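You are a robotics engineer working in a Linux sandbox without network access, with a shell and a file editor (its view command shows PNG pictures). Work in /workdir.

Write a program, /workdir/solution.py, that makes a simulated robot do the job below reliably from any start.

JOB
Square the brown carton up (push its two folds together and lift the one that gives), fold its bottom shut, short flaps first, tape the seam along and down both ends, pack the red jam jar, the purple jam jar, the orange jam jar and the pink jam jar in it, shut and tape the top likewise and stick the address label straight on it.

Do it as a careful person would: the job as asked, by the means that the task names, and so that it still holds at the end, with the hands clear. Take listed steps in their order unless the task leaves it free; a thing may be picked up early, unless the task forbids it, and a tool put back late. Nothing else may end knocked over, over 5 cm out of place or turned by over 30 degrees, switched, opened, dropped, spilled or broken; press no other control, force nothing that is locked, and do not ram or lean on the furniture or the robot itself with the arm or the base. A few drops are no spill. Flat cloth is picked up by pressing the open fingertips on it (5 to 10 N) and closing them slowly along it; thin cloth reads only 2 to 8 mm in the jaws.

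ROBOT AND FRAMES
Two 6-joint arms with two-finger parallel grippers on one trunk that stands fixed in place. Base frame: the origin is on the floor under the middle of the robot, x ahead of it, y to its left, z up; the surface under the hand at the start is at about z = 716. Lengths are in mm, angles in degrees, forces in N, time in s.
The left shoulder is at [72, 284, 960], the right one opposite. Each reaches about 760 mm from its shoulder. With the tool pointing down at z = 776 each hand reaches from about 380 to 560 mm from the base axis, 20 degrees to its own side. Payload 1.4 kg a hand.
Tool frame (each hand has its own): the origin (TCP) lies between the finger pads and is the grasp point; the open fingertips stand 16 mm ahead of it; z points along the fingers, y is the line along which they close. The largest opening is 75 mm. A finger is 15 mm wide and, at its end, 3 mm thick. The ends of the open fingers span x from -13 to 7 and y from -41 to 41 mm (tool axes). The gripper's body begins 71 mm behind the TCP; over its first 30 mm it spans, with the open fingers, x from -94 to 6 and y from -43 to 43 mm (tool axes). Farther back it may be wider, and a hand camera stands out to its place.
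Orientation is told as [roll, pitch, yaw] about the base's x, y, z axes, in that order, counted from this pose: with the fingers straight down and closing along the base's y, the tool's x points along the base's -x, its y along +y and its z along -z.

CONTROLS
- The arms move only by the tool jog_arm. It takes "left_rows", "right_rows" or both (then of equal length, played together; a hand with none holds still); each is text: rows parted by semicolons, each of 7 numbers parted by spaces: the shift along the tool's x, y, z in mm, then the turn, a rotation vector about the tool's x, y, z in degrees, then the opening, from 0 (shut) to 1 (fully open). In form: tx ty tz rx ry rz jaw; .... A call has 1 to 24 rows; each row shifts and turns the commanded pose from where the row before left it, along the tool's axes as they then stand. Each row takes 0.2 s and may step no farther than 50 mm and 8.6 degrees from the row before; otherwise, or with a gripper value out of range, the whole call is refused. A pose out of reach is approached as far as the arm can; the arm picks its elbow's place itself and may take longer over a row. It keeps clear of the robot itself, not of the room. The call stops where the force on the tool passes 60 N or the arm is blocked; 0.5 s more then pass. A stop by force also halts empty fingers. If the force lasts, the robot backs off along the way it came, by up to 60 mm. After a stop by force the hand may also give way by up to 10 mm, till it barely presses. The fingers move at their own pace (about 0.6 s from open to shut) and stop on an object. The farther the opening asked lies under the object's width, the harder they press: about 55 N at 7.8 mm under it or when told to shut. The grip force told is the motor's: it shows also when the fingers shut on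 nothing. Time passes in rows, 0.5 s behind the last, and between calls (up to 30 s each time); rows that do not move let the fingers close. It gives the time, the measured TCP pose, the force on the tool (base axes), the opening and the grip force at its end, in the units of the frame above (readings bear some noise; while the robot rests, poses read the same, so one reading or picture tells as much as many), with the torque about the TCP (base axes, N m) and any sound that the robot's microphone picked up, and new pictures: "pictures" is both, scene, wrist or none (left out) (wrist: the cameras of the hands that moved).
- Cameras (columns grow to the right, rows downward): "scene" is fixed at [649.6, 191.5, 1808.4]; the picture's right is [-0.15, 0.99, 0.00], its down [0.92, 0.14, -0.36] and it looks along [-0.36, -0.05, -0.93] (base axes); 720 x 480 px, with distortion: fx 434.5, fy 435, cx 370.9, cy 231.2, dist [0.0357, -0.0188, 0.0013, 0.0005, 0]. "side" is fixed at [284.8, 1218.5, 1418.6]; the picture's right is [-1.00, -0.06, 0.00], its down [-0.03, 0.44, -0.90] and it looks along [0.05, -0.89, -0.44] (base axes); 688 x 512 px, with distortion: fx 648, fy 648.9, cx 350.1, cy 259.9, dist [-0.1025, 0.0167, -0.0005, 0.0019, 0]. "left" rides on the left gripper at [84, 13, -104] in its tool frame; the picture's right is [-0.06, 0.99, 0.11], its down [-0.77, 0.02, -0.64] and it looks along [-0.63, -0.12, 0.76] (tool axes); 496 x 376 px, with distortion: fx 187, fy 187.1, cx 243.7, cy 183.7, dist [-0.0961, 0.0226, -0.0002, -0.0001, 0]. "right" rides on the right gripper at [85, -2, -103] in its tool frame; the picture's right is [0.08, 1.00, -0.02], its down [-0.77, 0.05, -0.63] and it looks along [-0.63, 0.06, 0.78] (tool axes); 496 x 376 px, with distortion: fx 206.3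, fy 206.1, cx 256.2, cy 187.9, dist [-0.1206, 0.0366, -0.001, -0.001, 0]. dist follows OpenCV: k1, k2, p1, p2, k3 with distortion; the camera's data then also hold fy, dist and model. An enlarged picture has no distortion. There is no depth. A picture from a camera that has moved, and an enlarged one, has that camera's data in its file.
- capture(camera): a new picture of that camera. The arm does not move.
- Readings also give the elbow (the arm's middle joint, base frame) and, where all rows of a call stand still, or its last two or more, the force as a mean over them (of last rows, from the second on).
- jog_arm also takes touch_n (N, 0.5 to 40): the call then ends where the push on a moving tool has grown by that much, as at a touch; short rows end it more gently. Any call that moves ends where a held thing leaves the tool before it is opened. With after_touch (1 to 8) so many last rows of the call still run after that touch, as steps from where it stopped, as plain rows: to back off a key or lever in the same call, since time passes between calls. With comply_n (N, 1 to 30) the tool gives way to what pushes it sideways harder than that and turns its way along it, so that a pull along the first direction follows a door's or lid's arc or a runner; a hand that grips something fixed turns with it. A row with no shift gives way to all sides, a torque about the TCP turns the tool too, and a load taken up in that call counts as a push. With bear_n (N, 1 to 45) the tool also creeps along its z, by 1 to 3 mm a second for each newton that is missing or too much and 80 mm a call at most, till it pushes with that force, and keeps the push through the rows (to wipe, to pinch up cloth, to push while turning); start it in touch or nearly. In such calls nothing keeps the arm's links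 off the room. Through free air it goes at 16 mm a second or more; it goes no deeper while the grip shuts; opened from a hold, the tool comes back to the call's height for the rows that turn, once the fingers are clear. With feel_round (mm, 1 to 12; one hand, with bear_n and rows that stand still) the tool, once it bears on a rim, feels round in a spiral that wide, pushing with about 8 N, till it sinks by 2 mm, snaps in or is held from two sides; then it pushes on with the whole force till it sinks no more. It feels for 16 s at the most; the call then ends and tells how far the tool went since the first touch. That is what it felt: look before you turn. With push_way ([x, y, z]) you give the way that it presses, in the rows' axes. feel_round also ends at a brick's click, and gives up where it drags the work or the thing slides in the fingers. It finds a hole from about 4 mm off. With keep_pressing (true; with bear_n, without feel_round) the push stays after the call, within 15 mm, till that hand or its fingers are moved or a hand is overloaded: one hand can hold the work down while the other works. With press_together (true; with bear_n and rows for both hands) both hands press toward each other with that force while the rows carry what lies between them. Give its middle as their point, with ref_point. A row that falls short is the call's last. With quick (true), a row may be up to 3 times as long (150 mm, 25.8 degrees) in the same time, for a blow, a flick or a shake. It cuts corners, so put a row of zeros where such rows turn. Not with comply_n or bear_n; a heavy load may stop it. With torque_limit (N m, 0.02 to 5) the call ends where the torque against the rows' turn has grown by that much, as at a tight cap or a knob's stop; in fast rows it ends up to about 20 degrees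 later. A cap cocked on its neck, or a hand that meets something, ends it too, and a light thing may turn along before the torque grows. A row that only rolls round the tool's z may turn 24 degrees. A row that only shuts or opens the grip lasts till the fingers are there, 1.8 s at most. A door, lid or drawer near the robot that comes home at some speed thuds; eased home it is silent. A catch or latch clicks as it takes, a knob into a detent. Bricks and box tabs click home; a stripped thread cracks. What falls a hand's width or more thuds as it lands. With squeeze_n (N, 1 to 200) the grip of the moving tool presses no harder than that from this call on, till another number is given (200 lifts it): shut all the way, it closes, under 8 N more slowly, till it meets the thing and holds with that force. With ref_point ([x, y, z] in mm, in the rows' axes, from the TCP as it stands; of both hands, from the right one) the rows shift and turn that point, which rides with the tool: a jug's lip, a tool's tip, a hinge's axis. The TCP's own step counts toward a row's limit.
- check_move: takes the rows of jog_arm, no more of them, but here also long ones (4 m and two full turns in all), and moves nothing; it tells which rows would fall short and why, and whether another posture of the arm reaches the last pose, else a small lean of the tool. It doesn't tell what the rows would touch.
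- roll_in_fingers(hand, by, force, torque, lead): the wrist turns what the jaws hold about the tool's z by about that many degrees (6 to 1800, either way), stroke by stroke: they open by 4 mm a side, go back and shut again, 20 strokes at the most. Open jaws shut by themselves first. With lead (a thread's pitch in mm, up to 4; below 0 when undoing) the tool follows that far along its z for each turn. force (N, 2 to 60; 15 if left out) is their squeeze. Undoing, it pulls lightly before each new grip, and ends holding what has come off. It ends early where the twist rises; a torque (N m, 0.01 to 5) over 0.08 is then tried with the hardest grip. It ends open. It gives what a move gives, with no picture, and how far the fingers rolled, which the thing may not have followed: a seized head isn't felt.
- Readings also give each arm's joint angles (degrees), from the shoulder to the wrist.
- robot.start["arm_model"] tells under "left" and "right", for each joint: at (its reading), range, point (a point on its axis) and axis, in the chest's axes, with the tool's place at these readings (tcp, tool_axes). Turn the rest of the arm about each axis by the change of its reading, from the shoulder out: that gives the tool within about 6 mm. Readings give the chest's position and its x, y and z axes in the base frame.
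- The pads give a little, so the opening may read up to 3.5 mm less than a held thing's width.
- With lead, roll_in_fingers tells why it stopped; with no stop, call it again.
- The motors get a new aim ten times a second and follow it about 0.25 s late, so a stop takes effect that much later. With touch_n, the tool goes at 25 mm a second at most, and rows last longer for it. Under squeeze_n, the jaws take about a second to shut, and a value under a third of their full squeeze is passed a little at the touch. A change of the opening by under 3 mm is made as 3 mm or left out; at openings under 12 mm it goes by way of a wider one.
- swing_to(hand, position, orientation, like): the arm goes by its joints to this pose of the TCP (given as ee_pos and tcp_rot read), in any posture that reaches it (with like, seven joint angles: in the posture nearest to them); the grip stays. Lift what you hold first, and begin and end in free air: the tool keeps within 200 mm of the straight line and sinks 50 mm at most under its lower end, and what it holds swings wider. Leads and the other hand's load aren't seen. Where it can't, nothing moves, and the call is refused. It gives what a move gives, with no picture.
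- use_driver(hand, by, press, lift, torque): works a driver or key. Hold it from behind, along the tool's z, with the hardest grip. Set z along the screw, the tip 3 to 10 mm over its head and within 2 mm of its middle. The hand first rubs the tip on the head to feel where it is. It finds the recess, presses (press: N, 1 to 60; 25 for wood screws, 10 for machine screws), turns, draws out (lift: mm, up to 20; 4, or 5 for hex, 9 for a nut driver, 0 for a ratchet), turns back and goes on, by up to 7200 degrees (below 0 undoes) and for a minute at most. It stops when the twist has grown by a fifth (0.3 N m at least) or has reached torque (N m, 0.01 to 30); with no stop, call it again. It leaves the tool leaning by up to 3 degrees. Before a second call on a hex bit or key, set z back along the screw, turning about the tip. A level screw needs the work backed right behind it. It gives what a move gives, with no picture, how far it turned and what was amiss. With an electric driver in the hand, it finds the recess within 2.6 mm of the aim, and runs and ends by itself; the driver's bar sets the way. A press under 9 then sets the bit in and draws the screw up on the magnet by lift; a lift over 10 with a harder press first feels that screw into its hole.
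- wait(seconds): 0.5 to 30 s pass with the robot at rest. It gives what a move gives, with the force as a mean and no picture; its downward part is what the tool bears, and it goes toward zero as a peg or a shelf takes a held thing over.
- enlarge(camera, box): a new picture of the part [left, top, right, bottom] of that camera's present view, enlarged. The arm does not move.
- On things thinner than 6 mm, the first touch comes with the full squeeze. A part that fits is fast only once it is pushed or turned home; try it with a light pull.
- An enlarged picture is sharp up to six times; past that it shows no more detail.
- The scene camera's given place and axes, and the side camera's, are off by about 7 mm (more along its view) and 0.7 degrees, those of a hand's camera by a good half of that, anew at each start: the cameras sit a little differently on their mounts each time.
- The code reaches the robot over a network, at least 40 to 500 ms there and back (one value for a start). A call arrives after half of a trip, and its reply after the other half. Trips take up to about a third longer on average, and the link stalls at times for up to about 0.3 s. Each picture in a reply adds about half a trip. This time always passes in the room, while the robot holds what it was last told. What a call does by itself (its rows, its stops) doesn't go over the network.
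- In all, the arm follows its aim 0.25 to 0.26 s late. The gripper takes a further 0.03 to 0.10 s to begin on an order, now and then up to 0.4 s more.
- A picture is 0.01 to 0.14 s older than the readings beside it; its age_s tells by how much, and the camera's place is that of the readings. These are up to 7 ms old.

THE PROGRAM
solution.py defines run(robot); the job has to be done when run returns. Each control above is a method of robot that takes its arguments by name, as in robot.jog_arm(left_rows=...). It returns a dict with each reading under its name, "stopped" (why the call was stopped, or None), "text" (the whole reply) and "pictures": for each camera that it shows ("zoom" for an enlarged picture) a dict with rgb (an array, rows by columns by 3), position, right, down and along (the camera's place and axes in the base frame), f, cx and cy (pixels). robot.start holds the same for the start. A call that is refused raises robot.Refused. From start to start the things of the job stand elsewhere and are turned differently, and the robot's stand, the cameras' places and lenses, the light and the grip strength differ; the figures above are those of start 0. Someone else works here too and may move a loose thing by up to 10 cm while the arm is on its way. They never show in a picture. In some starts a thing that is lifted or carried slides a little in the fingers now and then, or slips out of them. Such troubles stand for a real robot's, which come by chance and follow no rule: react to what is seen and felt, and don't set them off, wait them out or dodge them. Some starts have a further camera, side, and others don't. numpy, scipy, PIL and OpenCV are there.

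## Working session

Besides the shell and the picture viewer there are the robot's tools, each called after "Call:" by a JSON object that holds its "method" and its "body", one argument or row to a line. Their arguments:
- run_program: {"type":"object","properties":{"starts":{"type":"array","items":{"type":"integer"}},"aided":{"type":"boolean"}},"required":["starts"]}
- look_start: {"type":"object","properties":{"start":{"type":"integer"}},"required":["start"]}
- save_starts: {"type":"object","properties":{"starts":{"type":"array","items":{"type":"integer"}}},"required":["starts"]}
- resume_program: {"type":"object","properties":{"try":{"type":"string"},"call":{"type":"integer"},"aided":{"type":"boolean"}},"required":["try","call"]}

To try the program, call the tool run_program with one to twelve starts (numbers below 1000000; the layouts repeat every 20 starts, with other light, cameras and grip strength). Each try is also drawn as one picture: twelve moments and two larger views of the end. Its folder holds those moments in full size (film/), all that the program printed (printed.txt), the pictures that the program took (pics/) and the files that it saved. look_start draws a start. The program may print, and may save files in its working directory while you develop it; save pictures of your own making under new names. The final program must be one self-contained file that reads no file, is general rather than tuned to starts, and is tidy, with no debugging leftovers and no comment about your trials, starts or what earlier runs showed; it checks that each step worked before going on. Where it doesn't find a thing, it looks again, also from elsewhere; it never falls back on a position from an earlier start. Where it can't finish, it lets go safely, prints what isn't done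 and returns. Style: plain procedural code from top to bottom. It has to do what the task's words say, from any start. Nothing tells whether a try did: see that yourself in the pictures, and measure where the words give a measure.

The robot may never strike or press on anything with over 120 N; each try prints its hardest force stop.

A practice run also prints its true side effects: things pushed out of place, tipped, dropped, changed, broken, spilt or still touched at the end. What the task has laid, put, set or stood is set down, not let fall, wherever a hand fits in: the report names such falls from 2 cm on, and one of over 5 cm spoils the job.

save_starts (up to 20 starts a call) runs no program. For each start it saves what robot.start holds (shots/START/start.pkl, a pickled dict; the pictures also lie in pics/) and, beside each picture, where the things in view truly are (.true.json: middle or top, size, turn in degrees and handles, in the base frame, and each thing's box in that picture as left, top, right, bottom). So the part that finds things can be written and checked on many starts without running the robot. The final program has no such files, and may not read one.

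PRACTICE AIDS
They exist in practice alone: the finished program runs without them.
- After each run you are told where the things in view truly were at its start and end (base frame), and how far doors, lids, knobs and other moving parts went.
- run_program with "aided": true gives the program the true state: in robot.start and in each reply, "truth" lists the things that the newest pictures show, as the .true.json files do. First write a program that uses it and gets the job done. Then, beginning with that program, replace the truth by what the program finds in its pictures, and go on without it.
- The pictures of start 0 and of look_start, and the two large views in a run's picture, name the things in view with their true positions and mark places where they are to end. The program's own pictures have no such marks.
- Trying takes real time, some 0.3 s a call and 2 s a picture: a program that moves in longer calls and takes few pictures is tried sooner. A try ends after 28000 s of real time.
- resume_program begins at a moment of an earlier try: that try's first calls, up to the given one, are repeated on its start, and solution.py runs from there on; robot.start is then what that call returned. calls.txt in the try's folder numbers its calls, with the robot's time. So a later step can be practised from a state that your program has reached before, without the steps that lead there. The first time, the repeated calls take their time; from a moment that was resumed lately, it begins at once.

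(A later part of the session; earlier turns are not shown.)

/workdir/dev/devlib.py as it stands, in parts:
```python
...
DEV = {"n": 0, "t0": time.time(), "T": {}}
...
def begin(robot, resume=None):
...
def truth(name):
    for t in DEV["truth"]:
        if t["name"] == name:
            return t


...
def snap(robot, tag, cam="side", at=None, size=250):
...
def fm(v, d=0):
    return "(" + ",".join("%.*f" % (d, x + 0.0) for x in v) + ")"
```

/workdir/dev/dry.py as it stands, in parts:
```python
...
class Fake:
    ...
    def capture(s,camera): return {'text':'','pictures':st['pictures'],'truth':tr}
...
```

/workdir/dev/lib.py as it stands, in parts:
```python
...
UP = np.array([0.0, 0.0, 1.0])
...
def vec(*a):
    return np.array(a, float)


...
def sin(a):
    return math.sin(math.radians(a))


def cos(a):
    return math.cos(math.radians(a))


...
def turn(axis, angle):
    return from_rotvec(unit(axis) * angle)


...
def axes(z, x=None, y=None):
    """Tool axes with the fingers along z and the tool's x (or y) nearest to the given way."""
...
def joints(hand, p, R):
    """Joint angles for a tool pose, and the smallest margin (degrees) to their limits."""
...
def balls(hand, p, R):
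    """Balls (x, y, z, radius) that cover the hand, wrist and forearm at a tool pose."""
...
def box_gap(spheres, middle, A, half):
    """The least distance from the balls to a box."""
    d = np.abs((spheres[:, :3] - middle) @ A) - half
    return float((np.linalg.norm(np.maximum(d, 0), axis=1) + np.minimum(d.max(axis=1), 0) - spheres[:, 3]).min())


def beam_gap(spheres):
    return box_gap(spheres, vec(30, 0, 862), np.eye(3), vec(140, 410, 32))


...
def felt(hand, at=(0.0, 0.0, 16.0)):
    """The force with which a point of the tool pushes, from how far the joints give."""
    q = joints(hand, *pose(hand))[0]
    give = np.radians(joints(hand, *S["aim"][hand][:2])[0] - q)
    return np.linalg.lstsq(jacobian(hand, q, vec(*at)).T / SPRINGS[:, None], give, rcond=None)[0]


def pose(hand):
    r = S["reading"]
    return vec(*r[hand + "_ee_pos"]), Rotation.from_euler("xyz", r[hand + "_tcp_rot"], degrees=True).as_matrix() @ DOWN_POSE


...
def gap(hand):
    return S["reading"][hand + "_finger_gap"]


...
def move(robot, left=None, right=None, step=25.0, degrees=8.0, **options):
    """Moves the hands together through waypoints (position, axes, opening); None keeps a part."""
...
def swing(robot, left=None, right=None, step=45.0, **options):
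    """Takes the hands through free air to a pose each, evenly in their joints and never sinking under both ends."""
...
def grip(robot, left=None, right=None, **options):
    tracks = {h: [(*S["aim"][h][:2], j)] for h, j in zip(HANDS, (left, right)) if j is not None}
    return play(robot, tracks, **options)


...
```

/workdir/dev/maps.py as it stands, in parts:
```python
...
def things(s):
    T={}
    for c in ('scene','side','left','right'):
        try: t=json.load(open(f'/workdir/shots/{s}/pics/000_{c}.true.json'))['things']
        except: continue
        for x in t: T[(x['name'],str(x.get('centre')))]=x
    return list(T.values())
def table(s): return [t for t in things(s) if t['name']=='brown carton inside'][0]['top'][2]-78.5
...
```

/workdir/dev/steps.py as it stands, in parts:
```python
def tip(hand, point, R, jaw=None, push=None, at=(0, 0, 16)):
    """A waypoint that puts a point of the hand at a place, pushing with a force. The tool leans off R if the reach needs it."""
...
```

```bash
cd /workdir && cat dev/steps.py dev/aid.py dev/e13.py dev/devlib.py mk v
```

```text
def tip(hand, point, R, jaw=None, push=None, at=(0, 0, 16)):
    """A waypoint that puts a point of the hand at a place, pushing with a force. The tool leans off R if the reach needs it."""
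    at = vec(*at)

    def lack(A):
        q, margin = joints(hand, point - A @ at, A)
        return np.sum(np.maximum(np.maximum(LIMITS[:, 0] + SPARE - q, q - LIMITS[:, 1] + 5), 0) ** 2) + min(margin, 0) ** 2

    for _ in range(40):
        now = lack(R)
        if now < 0.5:
            break
        R = turn([now - lack(turn(e, 0.1) @ R) for e in np.eye(3)], 1.5) @ R
    p = point - R @ at
    return (p, R, jaw) if push is None else (*pushing(hand, p, R, push, at), jaw)


SPARE = vec(5, 5, 25, 5, 5, 5)


def lean(way, angle, x):
    return axes(unit(way) * sin(angle) - UP * cos(angle), x=x)


PARK = {"left": (vec(330, 380, 980), lean(vec(1, 0, 0), 15, vec(-1, 0, 0))), "right": (vec(330, -380, 980), lean(vec(1, 0, 0), 15, vec(-1, 0, 0)))}


def stand_up(robot):
    c, B = true_box('bottom')
    at, G = vec(-101.75, -22, 104), axes(vec(0, sin(60), -cos(60)), x=vec(0, -1, 0))
    p, R = c + B @ at, B @ G
    swing(robot, right=(p - R[:, 2] * 110 - B[:, 0] * 60, R, 0.9))
    move(robot, right=[(p - R[:, 2] * 90,), (p,)], step=15)
    grip(robot, right=0)
    bshow('pinched')
    goal, E = vec(446, -38, S['table'] + 124), turn(UP, 16)
    spin = rotvec(E @ B.T)
    way = []
    for k in np.linspace(0, 1, 15):
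        A = from_rotvec(spin * k) @ B
        m = c + (goal - c) * k
        m[2] = S['table'] + np.interp(k, [0, 0.7, 1], [4, 4, 14]) + np.abs(A[2]) @ vec(104, 79, 125)
        way.append((m + A @ at, A @ G))
    move(robot, right=way, step=15)
    bshow('turned')
    p, R = goal + E @ at, E @ G
    move(robot, right=(p + UP * 3,), step=8)
    bshow('down')
    grip(robot, right=0.6)
    move(robot, right=tip('right', p - R[:, 2] * 50 + UP * 20, R), step=15)
    bshow('free')


def flap_point(hinge, out, angle, radius):
    return hinge + (UP * cos(angle) - out * sin(angle)) * radius + facing(out, angle) * 3 + UP * 4


def facing(out, angle):
    return out * cos(angle) + UP * sin(angle)


def sweep(first, last):
    return np.linspace(first, last, 2 + int(abs(last - first) / 8))


def opposed(left, right, squeeze):
    """Waypoints for two fingers (point, axes, opening, downward force, place on the hand) that squeeze along one line."""
    line = unit((right[0] - left[0]) * (1, 1, 0)) * squeeze
    return [tip(h, point, R, jaw, s * line - UP * down, *at) for h, s, (point, R, jaw, down, *at) in zip(HANDS, (1, -1), (left, right))]


def both(robot, pairs, **options):
    return move(robot, left=[p[0] for p in pairs], right=[p[1] for p in pairs], **options)


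def sink(robot, hand, height, most):
    """Presses the fingertips down to a height, with no more than so many newtons. Gives the force that it took."""
    for _ in range(4):
        p, R = pose(hand)
        point, down = p + 16 * R[:, 2], -felt(hand)[2]
        if point[2] < height + 3 or down > most - 2:
            break
        move(robot, **{hand: tip(hand, vec(*point[:2], max(height, point[2] - 12)), R, push=-UP * min(down + 1, most - 4))})
    return -felt(hand)[2]


def true_up(robot, c, B, skew):
    a, b, _ = B.T
    across = b * sin(skew) + a * cos(skew)
    RL, RR = lean(-b, 28, b), lean(turn(UP, 22) @ a, 45, -b)
    outer = (0, 40 * np.sign(RL[:, 1] @ a), 16)
    far, near = c + a * 104 + across * 35 + UP * 100, c - a * 104 - across * 40 + UP * 100
    at = lambda out, up=0: opposed((far + a * out + UP * up, RL, 1.0, 0, outer), (near - a * out + UP * up, RR, 0.0, 0), 0)
    swing(robot, *at(35, 55))
    both(robot, [at(35), at(-32)], step=12)
    bshow('squeezed')
    both(robot, [at(25), at(35, 55)], step=12)
    bshow('trued')


def fold_short(robot, end, c, B):
    a, b, _ = B.T
    RL, RR = lean(-b, 28, b), lean(turn(UP, 22) @ a, 45, -b)
    outer = (0, 40 * np.sign(RL[:, 1] @ a), 16)
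    far, near = c + B @ vec(101.75, 20, 44.4), c + B @ vec(-101.75, -12, 44.4)

    def at(k, f, out=0, up=0):
        lead = min(k * 1.25, 98)
        return opposed((flap_point(far, a, k, 62) + a * out + UP * up, RL, 1.0, f * sin(k), outer),
                       (flap_point(near, -a, lead, 58) - a * out + UP * up, RR, 0.0, f * sin(lead)), f * cos(k))
    swing(robot, *at(0, 0, 40, 50))
    both(robot, [at(0, 0, 40)] + [at(k, min(k / 8, 4)) for k in sweep(0, 40)], step=12)
    bshow('short', end)
    both(robot, [at(k, min(k / 8, 4)) for k in sweep(40, 96)], step=12)
    bshow('short', end)
    sink(robot, 'right', c[2] + 42, 12)
    sink(robot, 'left', c[2] + 44, 18)
    move(robot, right=[at(90, 0, 20, 40)[1], at(90, 0, 60, 110)[1]])
    sink(robot, 'left', c[2] + 38, 22)
    bshow('one hand', end)
    assert truth('brown carton right %s flap' % end)['now'] > 75


def fold_long(robot, end, c, B, flare):
    a, b, _ = B.T
    p, R = pose('left')
    hold = p + 16 * R[:, 2]
    down = -felt('left')[2]
    RL, RR = lean(-b, 38, -a), lean(turn(UP, -25) @ b, 38, -a)
    left = lambda k, f, off=0: (flap_point(c + B @ vec(0, 76.75, 48.2), b, k, 54) + off, RL, 0.0, f * sin(k))
    right = lambda k, f, off=0: (flap_point(c + B @ vec(0, -76.75, 48.2), -b, k, 56) + off, RR, 0.0, f * sin(k))
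    swing(robot, right=tip('right', *right(flare, 0, -b * 35 + UP * 55)[:3]))
    move(robot, right=tip('right', *right(flare, 0, -b * 30)[:3]))
    ks = [(k, np.clip((k - flare) / 6, 0, 5)) for k in sweep(flare, 45)]
    both(robot, [opposed((hold, R, 1.0, down), right(k, f), f * cos(k)) for k, f in ks], step=12)
    bshow('right', end)
    assert truth('brown carton back %s flap' % end)['now'] > 30
    out = [(c + B @ vec(0, 35, 100), R, 1.0, 0), (c + B @ vec(0, 70, 165), R, 1.0, 0), left(0, 0, b * 35 + UP * 60), left(0, 0, b * 30)]
    both(robot, [opposed(o, right(k, 7), 0) for o, k in zip(out, (50, 60, 78, 88))], step=15)
    robot.capture(camera='scene'); bshow('out', end)
    both(robot, [opposed(left(k, min(k / 5, 7)), right(88, 9), min(k / 5, 5) * cos(k)) for k in sweep(0, 92)], step=12)
    bshow('left', end)
    w = turn(UP, 78) @ a
    RH = lean(w, 48, w)
    span = lambda k, f, off=0: tip('right', flap_point(c + B @ vec(30, -76.75, 48.2), -b, k, 76) + off, RH, 0.0, -f * facing(-b, k), (-10, 0, 7))
    move(robot, *opposed(left(92, 11), right(90, 7), 0))
    robot.wait(seconds=6)
    move(robot, right=[tip('right', *right(k, 0, UP * (90 - k) / 3)[:3]) for k in (75, 60, 45)], step=12)
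    swing(robot, right=span(48, 0, UP * 12))
    robot.capture(camera='scene')
    c, B = true_box(end)
    snap(robot, 'edge', 'right')
    move(robot, right=[span(k, (k - 45) / 8) for k in sweep(50, 90)] + [span(90, 16)], step=12)
    snap(robot, 'hold', 'right')
    bshow('straddle', end)
    move(robot, left=tip('left', *left(90, 0, UP * 70 + b * 60)[:3]))
    bshow('held', end)
    assert truth('brown carton front %s flap' % end)['now'] > 75


ROLLER = vec(141.5, -50.5, 0)


def true_gun():
    t = truth('red tape gun')
    return vec(*t['centre']) - UP * 5, turn(UP, t['yaw'])


def turn_gun(robot, spot, yaw):
    g, G = vec(457, 305, 750), turn(UP, -5)
    at, A = vec(-66, -17, -2), axes(vec(sin(10), 0, -cos(10)), x=vec(-1, 0, 0))
    swing(robot, left=(g + G @ at + UP * 80, G @ A, 0.7))
    move(robot, left=(g + G @ at,), step=15)
    grip(robot, left=0)
    E = turn(UP, yaw)
    p = vec(*spot, g[2]) + E @ at
    move(robot, left=[(g + G @ at + UP * 30,), (p + UP * 30, E @ A), (p,)], step=12, degrees=6)
    grip(robot, left=0.7)
    move(robot, left=(p + UP * 80,))


def take_gun(robot):
    robot.capture(camera='left')
    g, G = true_gun()
    at, A = vec(-44, -17, -3), axes(vec(sin(8), 0, -cos(8)), x=vec(1, 0, 0))
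    swing(robot, left=(g + G @ at + UP * 80, G @ A, 0.7))
    move(robot, left=(g + G @ at,), step=15)
    grip(robot, left=0)
    S['roller'], S['Rg'], S['rest'] = A.T @ (ROLLER - at), A, S['aim']['left']
    move(robot, left=(g + G @ at + UP * 240,), step=20)


def gun_at(roller, t, beta, push=(0, 0, 0)):
    gx, gy = -UP * sin(beta) - t * cos(beta), UP * cos(beta) - t * sin(beta)
    R = np.column_stack([gx, gy, np.cross(gx, gy)]) @ S['Rg']
    return pushing('left', *pushing('left', roller - R @ S['roller'], R, UP * 4, (60, 0, 0)), vec(*push), S['roller'])


def quarter_turn(robot, pivot, az, height, goal, jaw, tell):
    """Takes the carton between the hands by its long walls and gives it a quarter turn."""
    def at(middle, az, part, out, squeeze, up=0):
        a, b, _ = turn(UP, az).T
        RL, RR = turn(b, 85 * part - 30) @ lean(-b, 47, -a), turn(b, 58 * part - 66) @ lean(b, 45, -a)
        return opposed((middle + b * (78.5 + out) + UP * up, RL, jaw, -0.45 * (squeeze > 0)),
                       (middle - b * (78.5 + out) + UP * up + tell('err'), RR, 0.0, -0.45 * (squeeze > 0)), squeeze)
    swing(robot, *at(pivot, az, 0, 40, 0, 120))
    both(robot, [at(pivot, az, 0, 30, 0), at(pivot, az, 0, 0, 0), at(pivot, az, 0, 0, 7)], step=10)
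    tell('clamped')
    ahead = turn(UP, goal[2])[:, 0] * 40
    high = vec(*goal[:2], S['table'] + 195) - ahead
    both(robot, [at(vec(*pivot[:2], high[2]), az, 0.1, 0, 7), at(high, goal[2], 0.1, 0, 7)], step=12)
    tell('lifted')
    both(robot, [at(high, goal[2], k, 0, 7) for k in np.linspace(0.1, 1, 12)], step=12, degrees=5)
    tell('turned')
    low = vec(*goal[:2], S['table'] + height - 4)
    both(robot, [at(low, goal[2], 1, 0, 7)], step=8)
    tell('down')
    both(robot, [at(low, goal[2], 1, 0, 0), at(low, goal[2], 1, 30, 0, 8), at(low, goal[2], 0.7, 40, 0, 150)], step=12)
    tell('free')


def shift_box(robot, pivot, az, goal):
    def at(middle, az, out, squeeze, up=0):
        a, b, _ = turn(UP, az).T
        return opposed((middle + b * (78.5 + out) + UP * up, lean(-b, 42, -a), 0.0, -0.45 * (squeeze > 0)),
                       (middle - b * (78.5 + out) + UP * up, turn(b, -25) @ lean(b, 42, -a), 0.0, -0.45 * (squeeze > 0)), squeeze)
    swing(robot, *at(pivot, az, 35, 0, 130))
    end = vec(*goal[:2], pivot[2])
    both(robot, [at(pivot, az, 25, 0), at(pivot, az, 0, 0), at(pivot, az, 0, 6), at(pivot, az, 0, 6, 8), at(end, goal[2], 0, 6, 8), at(end, goal[2], 0, 6),
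                 at(end, goal[2], 0, 0), at(end, goal[2], 25, 0), at(end, goal[2], 35, 0, 130)], step=12)


def pack_jar(robot, top, others, c, B, x, y):
    best = None
    for yaw in range(-180, 180, 10):
        R = axes(-UP, x=vec(cos(yaw), sin(yaw), 0))
        p, R, _ = tip('right', top - UP * 3, R, at=(0, 0, 0))
        room = min([np.linalg.norm((top + s * 40 * R[:, 1] - o)[:2]) for s in (1, -1) for o in others] + [55])
        score = room - abs(joints('right', p, R)[0][5] - np.sign(y) * -90) / 30 + 200 * -R[2, 2]
        if best is None or score > best[0]:
            best = (score, p, R)
    _, p, R = best
    swing(robot, right=tip('right', p + UP * 70, R, 1.0, at=(0, 0, 0)))
    snap(robot, 'jar', 'right')
    move(robot, right=(p, R), step=12)
    grip(robot, right=0)
    show('gripped')
    G = axes(-UP, x=B[:, 1] * np.sign(y))
    spot = c + B @ vec(x, y, 0)
    high = S['table'] + 265
    move(robot, right=[tip('right', vec(p[0], p[1], z), R, at=(0, 0, 0)) for z in (p[2] + 90, high)])
    swing(robot, right=tip('right', vec(*spot[:2], high), G, at=(0, 0, 0)), step=30)
    snap(robot, 'over', 'right')
    low = S['table'] + 7.5 + 65 - 3
    down = [tip('right', vec(*spot[:2], z), G, push=UP * 2, at=(0, 0, 0)) for z in np.linspace(high, low, 8)]
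    move(robot, right=down, step=12)
    bshow('in', 'top')
    snap(robot, 'in', 'side', c + UP * 90, 200)
    grip(robot, right=0.85)
    move(robot, right=down[::-1], step=15)
    bshow('out', 'top')
    print([(fm(B.T @ (t['centre'] - c)), t['tilt']) for t in DEV['truth'] if t['name'] == 'jam jar'])


def tape(robot, end, c, B):
    a, b, _ = B.T
    def offs():
        robot.capture(camera='left')
        r = true_roller(); p, R = pose('left')
        return r[0] - (p + R @ S['roller'])
    off = vec(0, 0, 0)
    g = lambda x, z, beta, f=(0, 0, 0), y=0: gun_at(c + B @ vec(x, y, z) - off, a, beta, B @ vec(*f))
    swing(robot, left=g(-60, 100, 78, y=170), step=25)
    move(robot, left=[g(-100, 90, 82, y=60), g(-130, 80, 82)], step=15)
    rshow('near', c, B); off = offs()
    assert not move(robot, left=[g(-130, 5, 82), g(-115.5, 5, 82, (5, 0, 0))], step=8)
    rshow('press', c, B)
    move(robot, left=[g(-115.5, 40, 82, (5, 0, 0.5)), g(-115.5, 50, 82, (3, 0, 0.5)), g(-112, 64, 82, (0.5, 0, 0.5)), g(-95, 64, 82, (0.5, 0, 0)),
                      g(-92, 62, 82, (0.5, 0, -6)), g(-20, 62, 76, (0.5, 0, -6))], step=6)
    rshow('half', c, B)
    w = turn(UP, 78) @ a
    p, R = pose('right'); h = p + R @ vec(-10, 0, 7)
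    H = lambda x, y, z, f: tip('right', h + B @ vec(x, y, z), lean(w, 48, w), 0.0, -UP * f, (-10, 0, 7))
    move(robot, right=[H(0, 0, 0, 0), H(0, 0, 15, 0), H(-30, -55, 15, 0), H(-30, -55, 0, 0), H(-30, -55, 0, 14)], step=8)
    move(robot, left=[g(x, 62, beta, (0.5, 0, -6)) for x, beta in ((30, 65), (70, 48), (100, 32))], step=10, degrees=3)
    rshow('along', c, B); off = offs()
    move(robot, left=[g(115, 62, 30, (0.5, 0, -2)), g(128, 58, 30, (0.5, 0, 0)), g(128, 38, 30), g(115.5, 35, 32, (-6, 0, -0.5)), g(115.5, -3, 32, (-6, 0, -0.5))], step=8)
    rshow('wall', c, B)
    move(robot, left=g(115.5, -3, 54, (-6, 0, -0.5)), step=8, degrees=3)
    move(robot, left=[g(115.5, 5, 50), g(140, 10, 45), g(140, 100, 45)], step=8)
    p, R = pose('right')
    move(robot, right=[(p, R), tip('right', p + UP * 70 - b * 50, R)], step=12)
    move(robot, left=g(20, 150, 60, y=170), step=25)


def put_gun(robot):
    p, R, _ = S['rest']
    swing(robot, left=(p + UP * 200, R), step=25)
    move(robot, left=(p, R), step=15)
    grip(robot, left=0.7)
    move(robot, left=(p + UP * 150,))


def true_box(end):
    """Box frame from truth: columns a (long, away from the robot), b, n (towards the given end)."""
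    P,Q=[],[]
    w=[t['now'] if 'back' not in t['name'] else 180-t['now'] for t in DEV['truth'] if t['name'].endswith('wall')]
    if w: DEV['w']=w[0]
    w=DEV.get('w',90); d=vec(cos(w),0,sin(w))
    side={'front':-76.75*d,'back':76.75*d,'right':vec(101.75,0,0),'left':vec(-101.75,0,0)}
    for t in DEV['truth']:
        w=t['name'].split()
        if w[0]!='brown' or w[-1]=='inside': continue
        if len(w)==2: P.append(side['front']); Q.append(t['centre'])
        elif w[-1]=='wall': P.append(side[w[2]]); Q.append(t['centre'])
        elif w[-1]=='flap':
            P.append(side[w[2]]+vec(0,(48.2 if w[2] in('front','back') else 44.4)*(1 if w[3]=='top' else -1),0)); Q.append(t['pivot'])
    P,Q=np.array(P,float),np.array(Q,float)
    A=Rotation.align_vectors(Q-Q.mean(0),P-P.mean(0))[0].as_matrix()
    c=Q.mean(0)-A@P.mean(0); n=A[:,1]*(1 if end=='top' else -1); a=A[:,0]*np.sign(A[0,0]+A[1,0])
    return c,np.column_stack([a,np.cross(n,a),n])

def bshow(tag,end='bottom'):
    try:
        c,B=true_box(end); tag+=' box%s az%.0f t%.0f'%(fm(c),atan(B[1,0],B[0,0]),math.degrees(math.acos(min(1,abs(B[2,2])))))
    except Exception as e: pass
    show(tag)

def true_roller():
    t=truth('red tape gun')
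    if not t: return None
    G=pose('left')[1]@S['Rg'].T; c=vec(*t['centre'])
    G=Rotation.align_vectors([unit(c-t['handles'][0]),G[:,2]],[unit(vec(94,16.3,0)),UP],weights=[50,1])[0].as_matrix()
    return c+G@ROLLER,G

def rshow(tag,c,B):
    r=true_roller(); p,R=pose('left')
    s='read%s'%fm(B.T@(p+R@S['roller']-c))
    if r: s+=' true%s beta%.0f roll%.0f'%(fm(B.T@(r[0]-c)),atan(-r[1][2,0],-r[1][:,0]@B[:,0]),math.degrees(math.asin(r[1][2,2])))
    t=truth('brown carton')
    print('[%d]'%DEV['n'],tag,s,'F',fm(B.T@felt('left',S['roller'])),'box',t and fm(B.T@(vec(*t['centre'])-c)-vec(0,77,0)),t and t['yaw'],[round(t['now']) for t in DEV['truth'] if t['name'].endswith('flap') and ('front' in t['name'] or 'back' in t['name'])],[t for t in DEV['truth'] if 'tape' in t['name'] and 'gun' not in t['name']])
def true_gun():
    return vec(335,272,750),turn(UP,-77)
def run(robot):
    robot=begin(robot,('053_start8',246))
    robot.capture(camera='scene')
    c,B=true_box('top')
    take_gun(robot)
    tape(robot,'top',c,B)
    put_gun(robot)
    snap(robot,'end','side',c,200)
    swing(robot,left=tip('left',vec(330,430,900),lean(vec(1,.25,0),45,vec(0,0,-1)),1.0))
    snap(robot,'label','left')
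    snap(robot,'label','scene',vec(417,453,800),130)
    snap(robot,'label','side',vec(417,453,800),130)
    print(truth('address label'))

import pickle, os, json, time
from PIL import Image
DEV = {"n": 0, "t0": time.time(), "T": {}}
np.set_printoptions(precision=1, suppress=True, linewidth=200)


class Counting:
    def __init__(self, robot):
        self._r = robot
        self.start = robot.start
        self.Refused = robot.Refused

    def __getattr__(self, name):
        f = getattr(self._r, name)

        def g(**k):
            save_state()
            r = f(**k)
            DEV["n"] += 1
            if "truth" in r:
                DEV["truth"] = r["truth"]
                with open("truth.jsonl", "a") as fh:
                    fh.write(json.dumps({"n": DEV["n"], "truth": r["truth"], "r": {a: b for a, b in r.items() if a.startswith(("left_", "right_", "clock"))}}) + "\n")
            for line in r["text"].split("\n"):
                if name in ("jog_arm", "wait") and not line.startswith(("left_", "right_", "clock", "chest", "left joints", "right joints", "stops so")):
                    print("   [%d] %s" % (DEV["n"], line[:130]))
            return r
        return g


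def save_state():
    os.makedirs("state", exist_ok=True)
    pickle.dump(S, open("state/%d.pkl" % DEV["n"], "wb"))


def after_call(reply):
    reply.pop("pictures", None)
    save_state()


def begin(robot, resume=None):
    robot = Counting(robot)
    if resume:
        S.update(pickle.load(open("/workdir/runs/%s/state/%d.pkl" % resume, "rb")))
        DEV["n"] = resume[1]
    else:
        S["reading"] = {k: v for k, v in robot.start.items() if k != "pictures"}
        S["aim"] = {h: (*pose(h), 1.0) for h in HANDS}
        S["cams"] = {c: {k: v for k, v in p.items() if k != "rgb"} for c, p in robot.start["pictures"].items()}
    DEV["truth"] = robot.start.get("truth", [])
    return robot


def check_tracks(tracks):
    for h, t in tracks.items():
        m = [joints(h, p, R) for p, R, _ in t]
        i = int(np.argmin([x[1] for x in m]))
        if m[i][1] < 0:
            print("   !! LIMIT call", DEV["n"] + 1, h, i, "/", len(t), t[i][0], m[i][0], round(m[i][1], 1))
        g = [beam_gap(balls(h, p, R)) for p, R, _ in t]
        if min(g) < 8:
            print("   !! BEAM call", DEV["n"] + 1, h, int(np.argmin(g)), "/", len(t), round(min(g)))
    n = max(len(t) for t in tracks.values())
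    g = []
    for i in range(n):
        a, b = [balls(h, *(tracks[h][min(i, len(tracks[h]) - 1)] if h in tracks else S["aim"][h])[:2]) for h in HANDS]
        g.append((np.linalg.norm(a[:, None, :3] - b[None, :, :3], axis=2) - a[:, None, 3] - b[None, :, 3]).min())
    if min(g) < 8:
        print("   !! ARMS call", DEV["n"] + 1, int(np.argmin(g)), "/", n, round(min(g)))


def truth(name):
    for t in DEV["truth"]:
        if t["name"] == name:
            return t


def show(tag=""):
    ang = " ".join("%s=%.0f" % ("".join(w[0] for w in t["name"].split()[2:]), t["now"]) for t in sorted(DEV["truth"], key=lambda t: t["name"].split()[::-1]) if t["name"].startswith("brown") and "now" in t and abs(t["now"]) > 2)
    c = truth("brown carton")
    print("[%d %.0fs/%.0fs] %s |" % (DEV["n"], S["reading"]["clock"], time.time() - DEV["t0"], tag), ang, "" if not c or " box(" in tag else "C%s y%d t%d" % ([int(v) for v in c["centre"]], c["yaw"], c["tilt"]),
          *["%s%s F%s g%.0f" % (h[0].upper(), fm(pose(h)[0] + 16 * pose(h)[1][:, 2]), fm(felt(h)), gap(h)) for h in HANDS], flush=True)


def snap(robot, tag, cam="side", at=None, size=250):
    if at is None:
        p = robot.capture(camera=cam)["pictures"][cam]
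    else:
        c = S["cams"][cam]
        u, v = project(c, at)[0]
        w = size * c["f"] / np.dot(at - c["position"], c["along"])
        W, H = (720, 480) if cam == "scene" else (688, 512)
        p = robot.enlarge(camera=cam, box=[int(max(0, u - w)), int(max(0, v - w * H / W)), int(min(W, u + w)), int(min(H, v + w * H / W))])["pictures"]["zoom"]
    os.makedirs("my", exist_ok=True)
    name = "my/%03d_%s_%s" % (DEV["n"], tag, cam)
    Image.fromarray(p["rgb"]).save(name + ".png")
    pickle.dump({k: v for k, v in p.items() if k != "rgb"}, open(name + ".pkl", "wb"))
    return p


def fm(v, d=0):
    return "(" + ",".join("%.*f" % (d, x + 0.0) for x in v) + ")"

#!/bin/bash
cd /workdir; cat dev/lib.py dev/devlib.py "$@" > solution.py; python3 -m py_compile solution.py
#!/bin/bash
# v cols width [pattern] : montage of newest run's own pictures
cd /workdir; rm -f out/a.png; r=${RUN:-$(ls -d runs/* | tail -1)}; python3 dev/m.py out/a.png $1 $2 $(ls $r/my/*.png | grep -E "${3:-.}")
```

```bash
cd /workdir && ls runs/054_start8 runs/054_start8/my && ./v 3 520 label && grep -o '"name": "address label"[^}]*}' runs/054_start8/truth.jsonl | tail -1; grep -o '"name": "label[^}]*}' runs/054_start8/truth.jsonl | tail -1; cat dev/e6.py dev/e11.py; ls dev; cat dev/maps.py
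```

```text
runs/054_start8:
calls.txt
film
film.png
my
pics
printed.txt
solution.py
state
truth.jsonl

runs/054_start8/my:
274_end_side.pkl
274_end_side.png
276_label_left.pkl
276_label_left.png
277_label_scene.pkl
277_label_scene.png
278_label_side.pkl
278_label_side.png
"name": "address label", "centre": [417.0, 453.0, 802.0], "size": [76.0, 114.0, 0.0], "yaw": -76.0, "tilt": 0, "foot_top_z": [801.0, 802.0]}
"name": "label feeder", "centre": [442.0, 459.0, 764.0], "size": [120.0, 118.0, 75.0], "yaw": -76.0, "tilt": 0, "foot_top_z": [726.0, 801.0]}
def tip(p,R,at=(0,0,16)): return p-R@vec(*at)
def frame():
    t=truth('brown carton'); u=vec(cos(t['yaw']),sin(t['yaw']),0)
    return vec(*t['centre'][:2],726),u,np.cross(UP,u)
def run(robot):
    robot=begin(robot,('019_start8',25))
    c,u,v=frame()
    RL=axes(-UP*cos(52)+v*sin(52),x=-u)
    RR=axes(-UP*cos(36)-u*sin(36),x=-v+u*.5)
    pl=c-u*10-v*88-UP*2; hinge=c+u*100
    def arc(a): return hinge+150*(u*cos(a)+UP*sin(a))
    move(robot,left=[(pose('left')[0]+UP*16,RL),(tip(pl,RL)+UP*8,RL),(tip(pl,RL)-UP*6,RL)],right=(tip(arc(23)+u*25-UP*12,RR),RR),step=12); show('in')
    move(robot,left=pushing('left',*pose('left'),-UP*22),step=15)
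    def go(a):
        s=np.interp(a,[40,90],[0,1]); r=unit(arc(a)-hinge); n=np.cross(r,v)
        return pushing('right',tip(arc(a)-(1-s)*(UP*12+u*5)-s*r*20,RR),RR,-u*6*(1-s)+n*s*4)
    move(robot,right=[go(a) for a in range(23,121,8)],step=12); show('119')
    move(robot,right=[go(a) for a in range(111,78,-8)]+[(tip(arc(60)+u*70-UP*12,RR),RR)],step=12); show('rel')
    move(robot,right=[go(a) for a in range(60,141,8)],step=12); show('140')
    snap(robot,'up','side',c+UP*70,300)
    robot.capture(camera='side')
    move(robot,right=[go(a) for a in range(132,78,-8)]+[(tip(arc(70)+u*70-UP*12,RR),RR)],step=12); show('rel')
    move(robot,right=[go(a) for a in range(76,141,8)],step=12); show('140')
    robot.wait(seconds=20)
    move(robot,right=[go(a) for a in range(132,78,-8)]+[(tip(arc(70)+u*70-UP*12,RR),RR)],step=12); show('rel')
    robot.wait(seconds=15); show('later')
def run(robot):
    robot=begin(robot,('034_start8',54))
    robot.capture(camera='scene')
    c,B=true_box('bottom')
    true_up(robot,c,B,DEV['w'])
    c,B=true_box('bottom')
    fold_short(robot,'bottom',c,B)
    robot.capture(camera='scene')
    c,B=true_box('bottom')
    fold_long(robot,'bottom',c,B,-27)
    c,B=true_box('bottom')
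    turn_gun(robot,(362,275),-70)
    take_gun(robot)
    swing(robot,left=gun_at(c+B@vec(-60,170,90),B[:,0],80),step=25)
    move(robot,left=[gun_at(c+B@vec(-110,60,90),B[:,0],88),gun_at(c+B@vec(-135,0,75),B[:,0],88)],step=15)
    rshow('near',c,B)
    snap(robot,'gun','side',c+UP*120,300)
    snap(robot,'gun','right')
aid.py
beam.py
coll.py
devlib.py
dry.py
e1.py
e10.py
e11.py
e12.py
e13.py
e2.py
e3.py
e4.py
e5.py
e6.py
e7.py
e8.py
e9.py
fit1.py
fit2.py
g.py
geo.py
grid.py
gun0.py
lib.py
m.py
maps.py
mont.py
s1.py
s2.py
s3.py
s4.py
s5.py
s6.py
steps.py
stiff.py
tl.py
import sys,json,pickle; sys.path.insert(0,'/workdir/dev')
from lib import *
from PIL import Image
def things(s):
    T={}
    for c in ('scene','side','left','right'):
        try: t=json.load(open(f'/workdir/shots/{s}/pics/000_{c}.true.json'))['things']
        except: continue
        for x in t: T[(x['name'],str(x.get('centre')))]=x
    return list(T.values())
def table(s): return [t for t in things(s) if t['name']=='brown carton inside'][0]['top'][2]-78.5
if __name__=='__main__':
    outs=[]
    for s in range(20):
        cam=pickle.load(open(f'shots/{s}/start.pkl','rb'))['pictures']['scene']
        y,x=np.meshgrid(np.arange(720,-720,-4),np.arange(960,40,-4))
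        uv=project(cam,np.stack([x,y,0*x+table(s)],-1).reshape(-1,3)).reshape(*x.shape,2).astype(np.float32)
        o=cv2.remap(cam['rgb'],uv[...,0],uv[...,1],cv2.INTER_AREA)
        for k in range(200,960,200): o[(960-k)//4,::3]=(255,255,0)
        for k in range(-600,700,300): o[::3,(720-k)//4]=(255,255,0)
        cv2.putText(o,str(s),(5,20),0,.6,(255,255,255),2)
        outs.append(o)
    Image.fromarray(np.vstack([np.hstack(outs[i:i+4]) for i in range(0,20,4)])).save('out/a.png')
```

View /workdir/out/a.png

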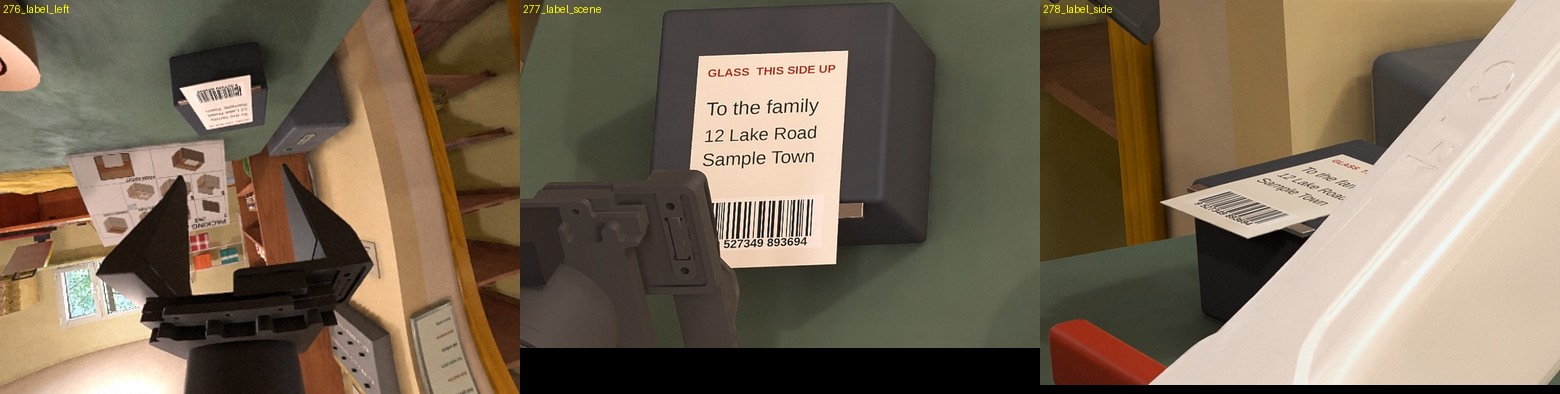

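```bash
cd /workdir && cat > dev/s7.py <<'E'
from maps import *
np.set_printoptions(precision=0,suppress=True,linewidth=200)
for s in range(20):
    T=things(s); L=[t for t in T if t['name']=='address label']; F=[t for t in T if t['name']=='label feeder']; G=[t for t in T if t['name']=='red tape gun'][0]
    if not L: print(s,'none',F); continue
    L=L[0];F=F[0]; A=turn(UP,L['yaw']+90); c=vec(*L['centre']); z0=table(s)
    gc=vec(*G['centre']); GA=turn(UP,G['yaw'])
    out=[]
    for off in (-90,-70,-50,-30,0,30,50,70,90):
        best=None
        for sg in (1,-1):
          for tilt in range(0,70,3):
            d=turn(UP,off)@A[:,0]
            R=axes(d*cos(tilt)-UP*sin(tilt),y=UP*sg)
            p=c+A@vec(-57+13*abs(sin(off)),-36*sin(off),0)
            q,m=joints('left',p,R); B=balls('left',p,R)
            if m>3 and 12<q[4]<168 and beam_gap(B)>8 and (B[:,2]-B[:,3]).min()>z0+5 and box_gap(B[2:],vec(*F['centre']),A,vec(59,60,38))>0:
                g=min(box_gap(B,gc+GA@vec(60,0,0),GA,vec(100,63,27)),box_gap(B,gc+GA@vec(-93,-17,0),GA,vec(65,17,15)))
                if best is None or tilt<best[0]: best=(tilt,sg,g)
                break
        out.append('%3d:%s'%(off,'%2d%s%s'%(best[0],'+-'[best[1]<0],'g' if best[2]<5 else ' ') if best else '    '))
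    print('%2d'%s,c-vec(0,0,z0),'%4d'%(L['yaw']+90),(vec(*F['centre'])-c)@A,*out)
E
cd dev && python3 s7.py
```

```text
Traceback (most recent call last):
  File "/workdir/dev/s7.py", line 4, in <module>
    T=things(s); L=[t for t in T if t['name']=='address label']; F=[t for t in T if t['name']=='label feeder']; G=[t for t in T if t['name']=='red tape gun'][0]
                                                                                                                  ~~~~~~~~~~~~~~~~~~~~~~~~~~~~~~~~~~~~~~~~~~~^^^
IndexError: list index out of range
```

```bash
cd /workdir/dev && sed -i "s/G=\[t for t in T if t\['name'\]=='red tape gun'\]\[0\]/G=([t for t in T if 'tape gun' in t['name']]+[dict(centre=[0,0,0],yaw=0)])[0]/" s7.py && python3 s7.py; python3 -c "
from maps import *
for s in range(20): print(s,sorted(set(t['name'] for t in things(s) if not t['name'].startswith('brown'))))"
```

```text
0 ['address label', 'jam jar']
1 ['address label', 'jam jar', 'jar tray', 'label feeder', 'red tape gun']
2 ['address label', 'hand towel', 'jam jar', 'jar tray', 'label feeder', 'red tape gun', 'soap bar drawer']
3 ['address label', 'jam jar']
4 ['address label', 'jam jar', 'jar tray', 'label feeder', 'red tape gun']
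5 ['address label', 'hand towel', 'jam jar', 'jar tray', 'label feeder', 'moth block drawer', 'red tape gun', 'soap bar drawer']
6 ['address label', 'hand towel', 'jam jar', 'soap bar drawer']
7 ['address label', 'hand towel', 'jam jar', 'jar tray', 'label feeder', 'red tape gun', 'soap bar drawer']
8 ['address label', 'hand towel', 'jam jar', 'jar tray', 'label feeder', 'red tape gun', 'soap bar drawer']
9 ['address label', 'jam jar', 'red tape gun']
10 ['address label', 'jam jar', 'jar tray']
11 ['address label', 'jam jar', 'jar tray']
12 ['address label', 'jam jar', 'jar tray', 'label feeder', 'red tape gun', 'soap bar drawer']
13 ['address label', 'jam jar', 'jar tray']
14 ['address label', 'hand towel', 'jam jar', 'jar tray', 'label feeder', 'red tape gun', 'soap bar drawer']
15 ['address label', 'hand towel', 'jam jar', 'jar tray', 'label feeder', 'red tape gun', 'soap bar drawer']
16 ['address label', 'hand towel', 'jam jar', 'jar tray', 'label feeder', 'red tape gun', 'soap bar drawer']
17 ['address label', 'hand towel', 'jam jar', 'jar tray', 'label feeder', 'red tape gun', 'soap bar drawer']
18 ['address label', 'jam jar']
19 ['address label', 'hand towel', 'jam jar']Traceback (most recent call last):
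  File "/workdir/dev/s7.py", line 6, in <module>
    L=L[0];F=F[0]; A=turn(UP,L['yaw']+90); c=vec(*L['centre']); z0=table(s)
             ~^^^
IndexError: list index out of range
```

```bash
cd /workdir/dev && sed -i "s/L=L\[0\];F=F\[0\]; A=turn(UP,L\['yaw'\]+90); c=vec(\*L\['centre'\]);/L=L[0]; A=turn(UP,L['yaw']+90); c=vec(*L['centre']); F=F[0] if F else dict(centre=c+A@vec(26,0,-38));/" s7.py && python3 s7.py
```

```text
 0 [305. 418.  76.]    2 [ 26.   0. -38.] -90:27+  -70:15+  -50: 9+  -30:       0:66-   30:66+   50:      70:      90:    
 1 [544. 339.  76.]   21 [ 26.  -0. -38.] -90:18-  -70: 6+  -50: 9-  -30:18-    0:15+g  30: 3+g  50:12+g  70:48+   90:    
 2 [549. 507.  74.]  -25 [ 26.  -1. -37.] -90:     -70:     -50:     -30:       0: 0-   30: 9-   50:18+   70:12+g  90:12- 
 3 [369. 367.  76.]  -13 [ 26.   0. -38.] -90:36+  -70:21+  -50: 9+  -30:42-    0:33-   30:51+   50:48+   70:48+   90:18+ 
 4 [430. 412.  76.]   -7 [ 26.   0. -38.] -90:54-  -70:36-  -50: 9+  -30:12-    0:27-   30:33+   50:18+g  70: 6+g  90:18+g
 5 [463. 517.  76.]    1 [ 26.  -0. -38.] -90:     -70:60-  -50:24-  -30:12-    0:12-   30:24+   50:18+g  70: 6+g  90:18+g
 6 [500. 518.  74.]  -16 [ 26.   0. -38.] -90:     -70:     -50:     -30:21-    0: 3-   30:15-   50:21+   70:12+   90:12- 
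 7 [481. 346.  76.]  -14 [ 26.   0. -38.] -90:57-  -70:39-  -50:12-  -30: 9-    0:18-   30:24+   50:15+g  70: 9+g  90:18+g
 8 [417. 453.  76.]   14 [ 26.  -0. -38.] -90:39-  -70:12+  -50:12-  -30: 9-    0:36+   30:21+   50: 9+g  70:12+g  90:12-g
 9 [482. 434.  74.]   19 [ 26.   0. -38.] -90:33-  -70:12-  -50: 3-  -30:15-    0:27+   30:12+g  50: 9+g  70:12+g  90:36+ 
10 [370. 560.  76.]   39 [ 26.   0. -38.] -90:30-  -70:12-  -50:12-  -30:15-    0:36+   30:15+   50: 9+   70: 9+   90:30+ 
11 [375. 349.  74.]   -3 [ 26.   0. -38.] -90:24+  -70:12+  -50:33-  -30:39-    0:45-   30:36+   50:39+   70: 9+   90: 9- 
12 [445. 341.  74.]   -8 [ 26.  -0. -37.] -90:42-  -70:24-  -50:12-  -30: 6-    0:36-   30:30+   50:12+   70:12+g  90: 9-g
13 [362. 433.  76.]    7 [ 26.   0. -38.] -90:30+  -70:15+  -50: 9+  -30:45-    0:39-   30:42+   50:48+   70:12+   90: 9- 
14 [540. 400.  74.]  -29 [ 26.  -0. -37.] -90:     -70:     -50:     -30:15-    0: 3-   30:18-   50:21+   70:12+g  90: 9- 
15 [539. 456.  76.]   -7 [ 26.   0. -38.] -90:     -70:     -50:30-  -30: 9-    0:12-   30:21+g  50:12+g  70: 3+g  90:18+g
16 [551. 404.  74.]  -18 [ 25.  -0. -37.] -90:     -70:     -50:48-  -30:12-    0: 9-   30:21+   50:15+g  70: 6+g  90:21+g
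17 [367. 360.  74.]  -25 [ 25.  -0. -37.] -90:42+  -70:30+  -50:15+  -30: 9+    0:42-   30:48-   50:45+   70:54+   90:51+ 
18 [495. 429.  76.]   31 [ 26.  -0. -38.] -90:18-  -70:12-  -50: 9-  -30:21-    0:21+   30: 6+   50:12+   70:33+   90:60+ 
19 [448. 555.  76.]   -1 [ 26.  -0. -38.] -90:     -70:69-  -50:42-  -30:12-    0: 9-   30:24+   50:18+   70: 9+   90:18+ 
```

```bash
cd /workdir && cat > dev/e14.py <<'E'
def lshow(robot,tag,at=None):
    p,R=pose('left')
    snap(robot,tag,'side',p+R[:,2]*30 if at is None else at,140)
    t=truth('address label')
    if not t: robot.capture(camera='left'); t=truth('address label')
    print('[%d]'%DEV['n'],tag,fm(p),fm(felt('left')),gap('left'),t and (t['centre'],t['size'],t['yaw'],t['tilt'],t['foot_top_z']))
def run(robot):
    robot=begin(robot,('054_start8',275))
    c,A=vec(417,453,802),turn(UP,14)
    d=turn(UP,-35)@A[:,0]
    R=axes(d*cos(13)-UP*sin(13),y=-UP)
    p=c+A@vec(-52,22,0)
    swing(robot,left=tip('left',p-d*45+UP*40,R,.5,at=(0,0,0)))
    move(robot,left=tip('left',p-d*40,R,.5,at=(0,0,0)),step=10)
    move(robot,left=tip('left',p,R,.5,at=(0,0,0)),step=8)
    lshow(robot,'at'); snap(robot,'at','left')
    grip(robot,left=0)
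    lshow(robot,'shut'); snap(robot,'shut','left')
    move(robot,left=tip('left',p+UP*20,R,0,at=(0,0,0)),step=5)
    lshow(robot,'up20')
    move(robot,left=tip('left',p+UP*60,R,0,at=(0,0,0)),step=5)
    lshow(robot,'up60')
    move(robot,left=tip('left',p+UP*130,R,0,at=(0,0,0)),step=8)
    lshow(robot,'up130'); snap(robot,'up','left')
E
./mk dev/aid.py dev/steps.py dev/e14.py
```

```text
(no output)
```

Call:
{"method": "run_program", "body": {
  "starts": []
}}

```text
refused: 1 to 12 whole numbers below 1000000
```

Call:
{"method": "resume_program", "body": {
  "try": "054_start8",
  "call": 275,
  "aided": true
}}

```text
start 8: the program ran to its end; ended at 753 s after 15 calls; force stops 0; side effects: jam label is still touched; picture: runs/055_start8/film.png
truly, at the start (base frame, mm): brown carton middle [490.0, 56.0, 728.0], turned -92.0 degrees; jam jar middle [404.0, -410.0, 764.0], turned 81.0 degrees; brown carton inside top [448.0, 58.0, 805.0], turned -92.0 degrees; jam jar middle [425.0, -314.0, 764.0], turned 14.0 degrees; jam jar middle [522.0, -363.0, 764.0], turned -23.0 degrees; jam jar middle [469.0, -422.0, 764.0], turned -18.0 degrees; address label middle [417.0, 453.0, 802.0], turned -76.0 degrees; hand towel middle [326.0, -770.0, 887.0], its own corners [[190.0, -1007.0, 887.0], [488.0, -983.0, 887.0], [457.0, -541.0, 887.0], [159.0, -565.0, 887.0]], 100% lying open; soap bar drawer middle [352.0, -704.0, 782.0], slid to 0.0 (shut 0.0, open 270.0); label feeder middle [442.0, 459.0, 764.0], turned -76.0 degrees; red tape gun middle [457.0, 305.0, 755.0], turned -5.0 degrees; jar tray middle [469.0, -369.0, 733.0], turned -112.0 degrees; brown carton left bottom flap middle [408.0, 84.0, 735.0], turned to 0.0 degrees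 (shut 90.0, open 0.0)
truly, at the end (base frame, mm): brown carton middle [388.0, 61.0, 776.0], turned 30.0 degrees; address label middle [413.0, 453.0, 907.0], turned -77.0 degrees; brown carton back top flap middle [441.0, -41.0, 825.0], turned to 89.9 degrees (shut 90.0, open 0.0); brown carton back wall middle [461.0, -74.0, 776.0], turned to 87.9 degrees (shut 90.0, open 0.0); brown carton right top flap middle [478.0, 27.0, 821.0], turned to 89.9 degrees (shut 90.0, open 0.0); brown carton left top flap middle [370.0, -40.0, 821.0], turned to 89.9 degrees (shut 90.0, open 0.0); brown carton front top flap middle [407.0, 28.0, 824.0], turned to 90.2 degrees (shut 90.0, open 0.0); label feeder middle [442.0, 459.0, 764.0], turned -76.0 degrees; brown carton back bottom flap middle [441.0, -41.0, 728.0], turned to 90.0 degrees (shut 90.0, open 0.0); brown carton right wall middle [512.0, 45.0, 776.0], turned to 92.1 degrees (shut 90.0, open 0.0); brown carton left wall middle [336.0, -58.0, 776.0], turned to 92.1 degrees (shut 90.0, open 0.0); red tape gun middle [321.0, 265.0, 755.0], turned -81.0 degrees; jar tray middle [469.0, -369.0, 733.0], turned -111.0 degrees
truly, parts that move: soap bar drawer slides from 0 (shut) to 270 (open) mm: 0 at the start, 0 to 0 on the way, 0 at the end; brown carton left bottom flap turns from 90 (shut) to 0 (open) degrees: 0 at the start, 0 to 89.7 on the way, 89.7 at the end; brown carton right top flap turns from 90 (shut) to 0 (open) degrees: 90 at the start, 89.9 to 90 on the way, 89.9 at the end; brown carton front top flap turns from 90 (shut) to 0 (open) degrees: 90.3 at the start, 90.2 to 90.3 on the way, 90.2 at the end; brown carton back top flap turns from 90 (shut) to 0 (open) degrees: 88.4 at the start, 88.3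 to 89.9 on the way, 89.9 at the end; brown carton right wall turns from 90 (shut) to 0 (open) degrees: 92.1 at the start, 92.1 to 92.1 on the way, 92.1 at the end; brown carton left top flap turns from 90 (shut) to 0 (open) degrees: 90 at the start, 89.9 to 90 on the way, 89.9 at the end; brown carton back wall turns from 90 (shut) to 0 (open) degrees: 87.9 at the start, 87.9 to 87.9 on the way, 87.9 at the end
   !! BEAM call 276 left 9 / 11 5
   !! BEAM call 277 left 0 / 5 6
[279] at (357,463,809) (11,-0,2) 37.9 ([417.0, 453.0, 802.0], [76.0, 114.0, 0.0], -76.0, 0, [801.0, 802.0])
[282] shut (357,463,813) (9,-1,-0) 0.2 ([417.0, 452.0, 807.0], [76.0, 114.0, 0.0], -76.0, 0, [801.0, 812.0])
[285] up20 (358,463,826) (8,-0,1) 0.2 ([417.0, 453.0, 813.0], [76.0, 114.0, 0.0], -77.0, 12, [801.0, 825.0])
[287] up60 (359,462,867) (5,-0,1) 0.2 ([413.0, 454.0, 839.0], [76.0, 114.0, 0.0], -77.0, 26, [812.0, 865.0])
[289] up130 (360,461,936) (4,0,1) 0.2 ([413.0, 453.0, 908.0], [76.0, 114.0, 0.0], -77.0, 26, [881.0, 934.0])
```

```bash
cd /workdir && ./v 4 400
```

```text
(no output)
```

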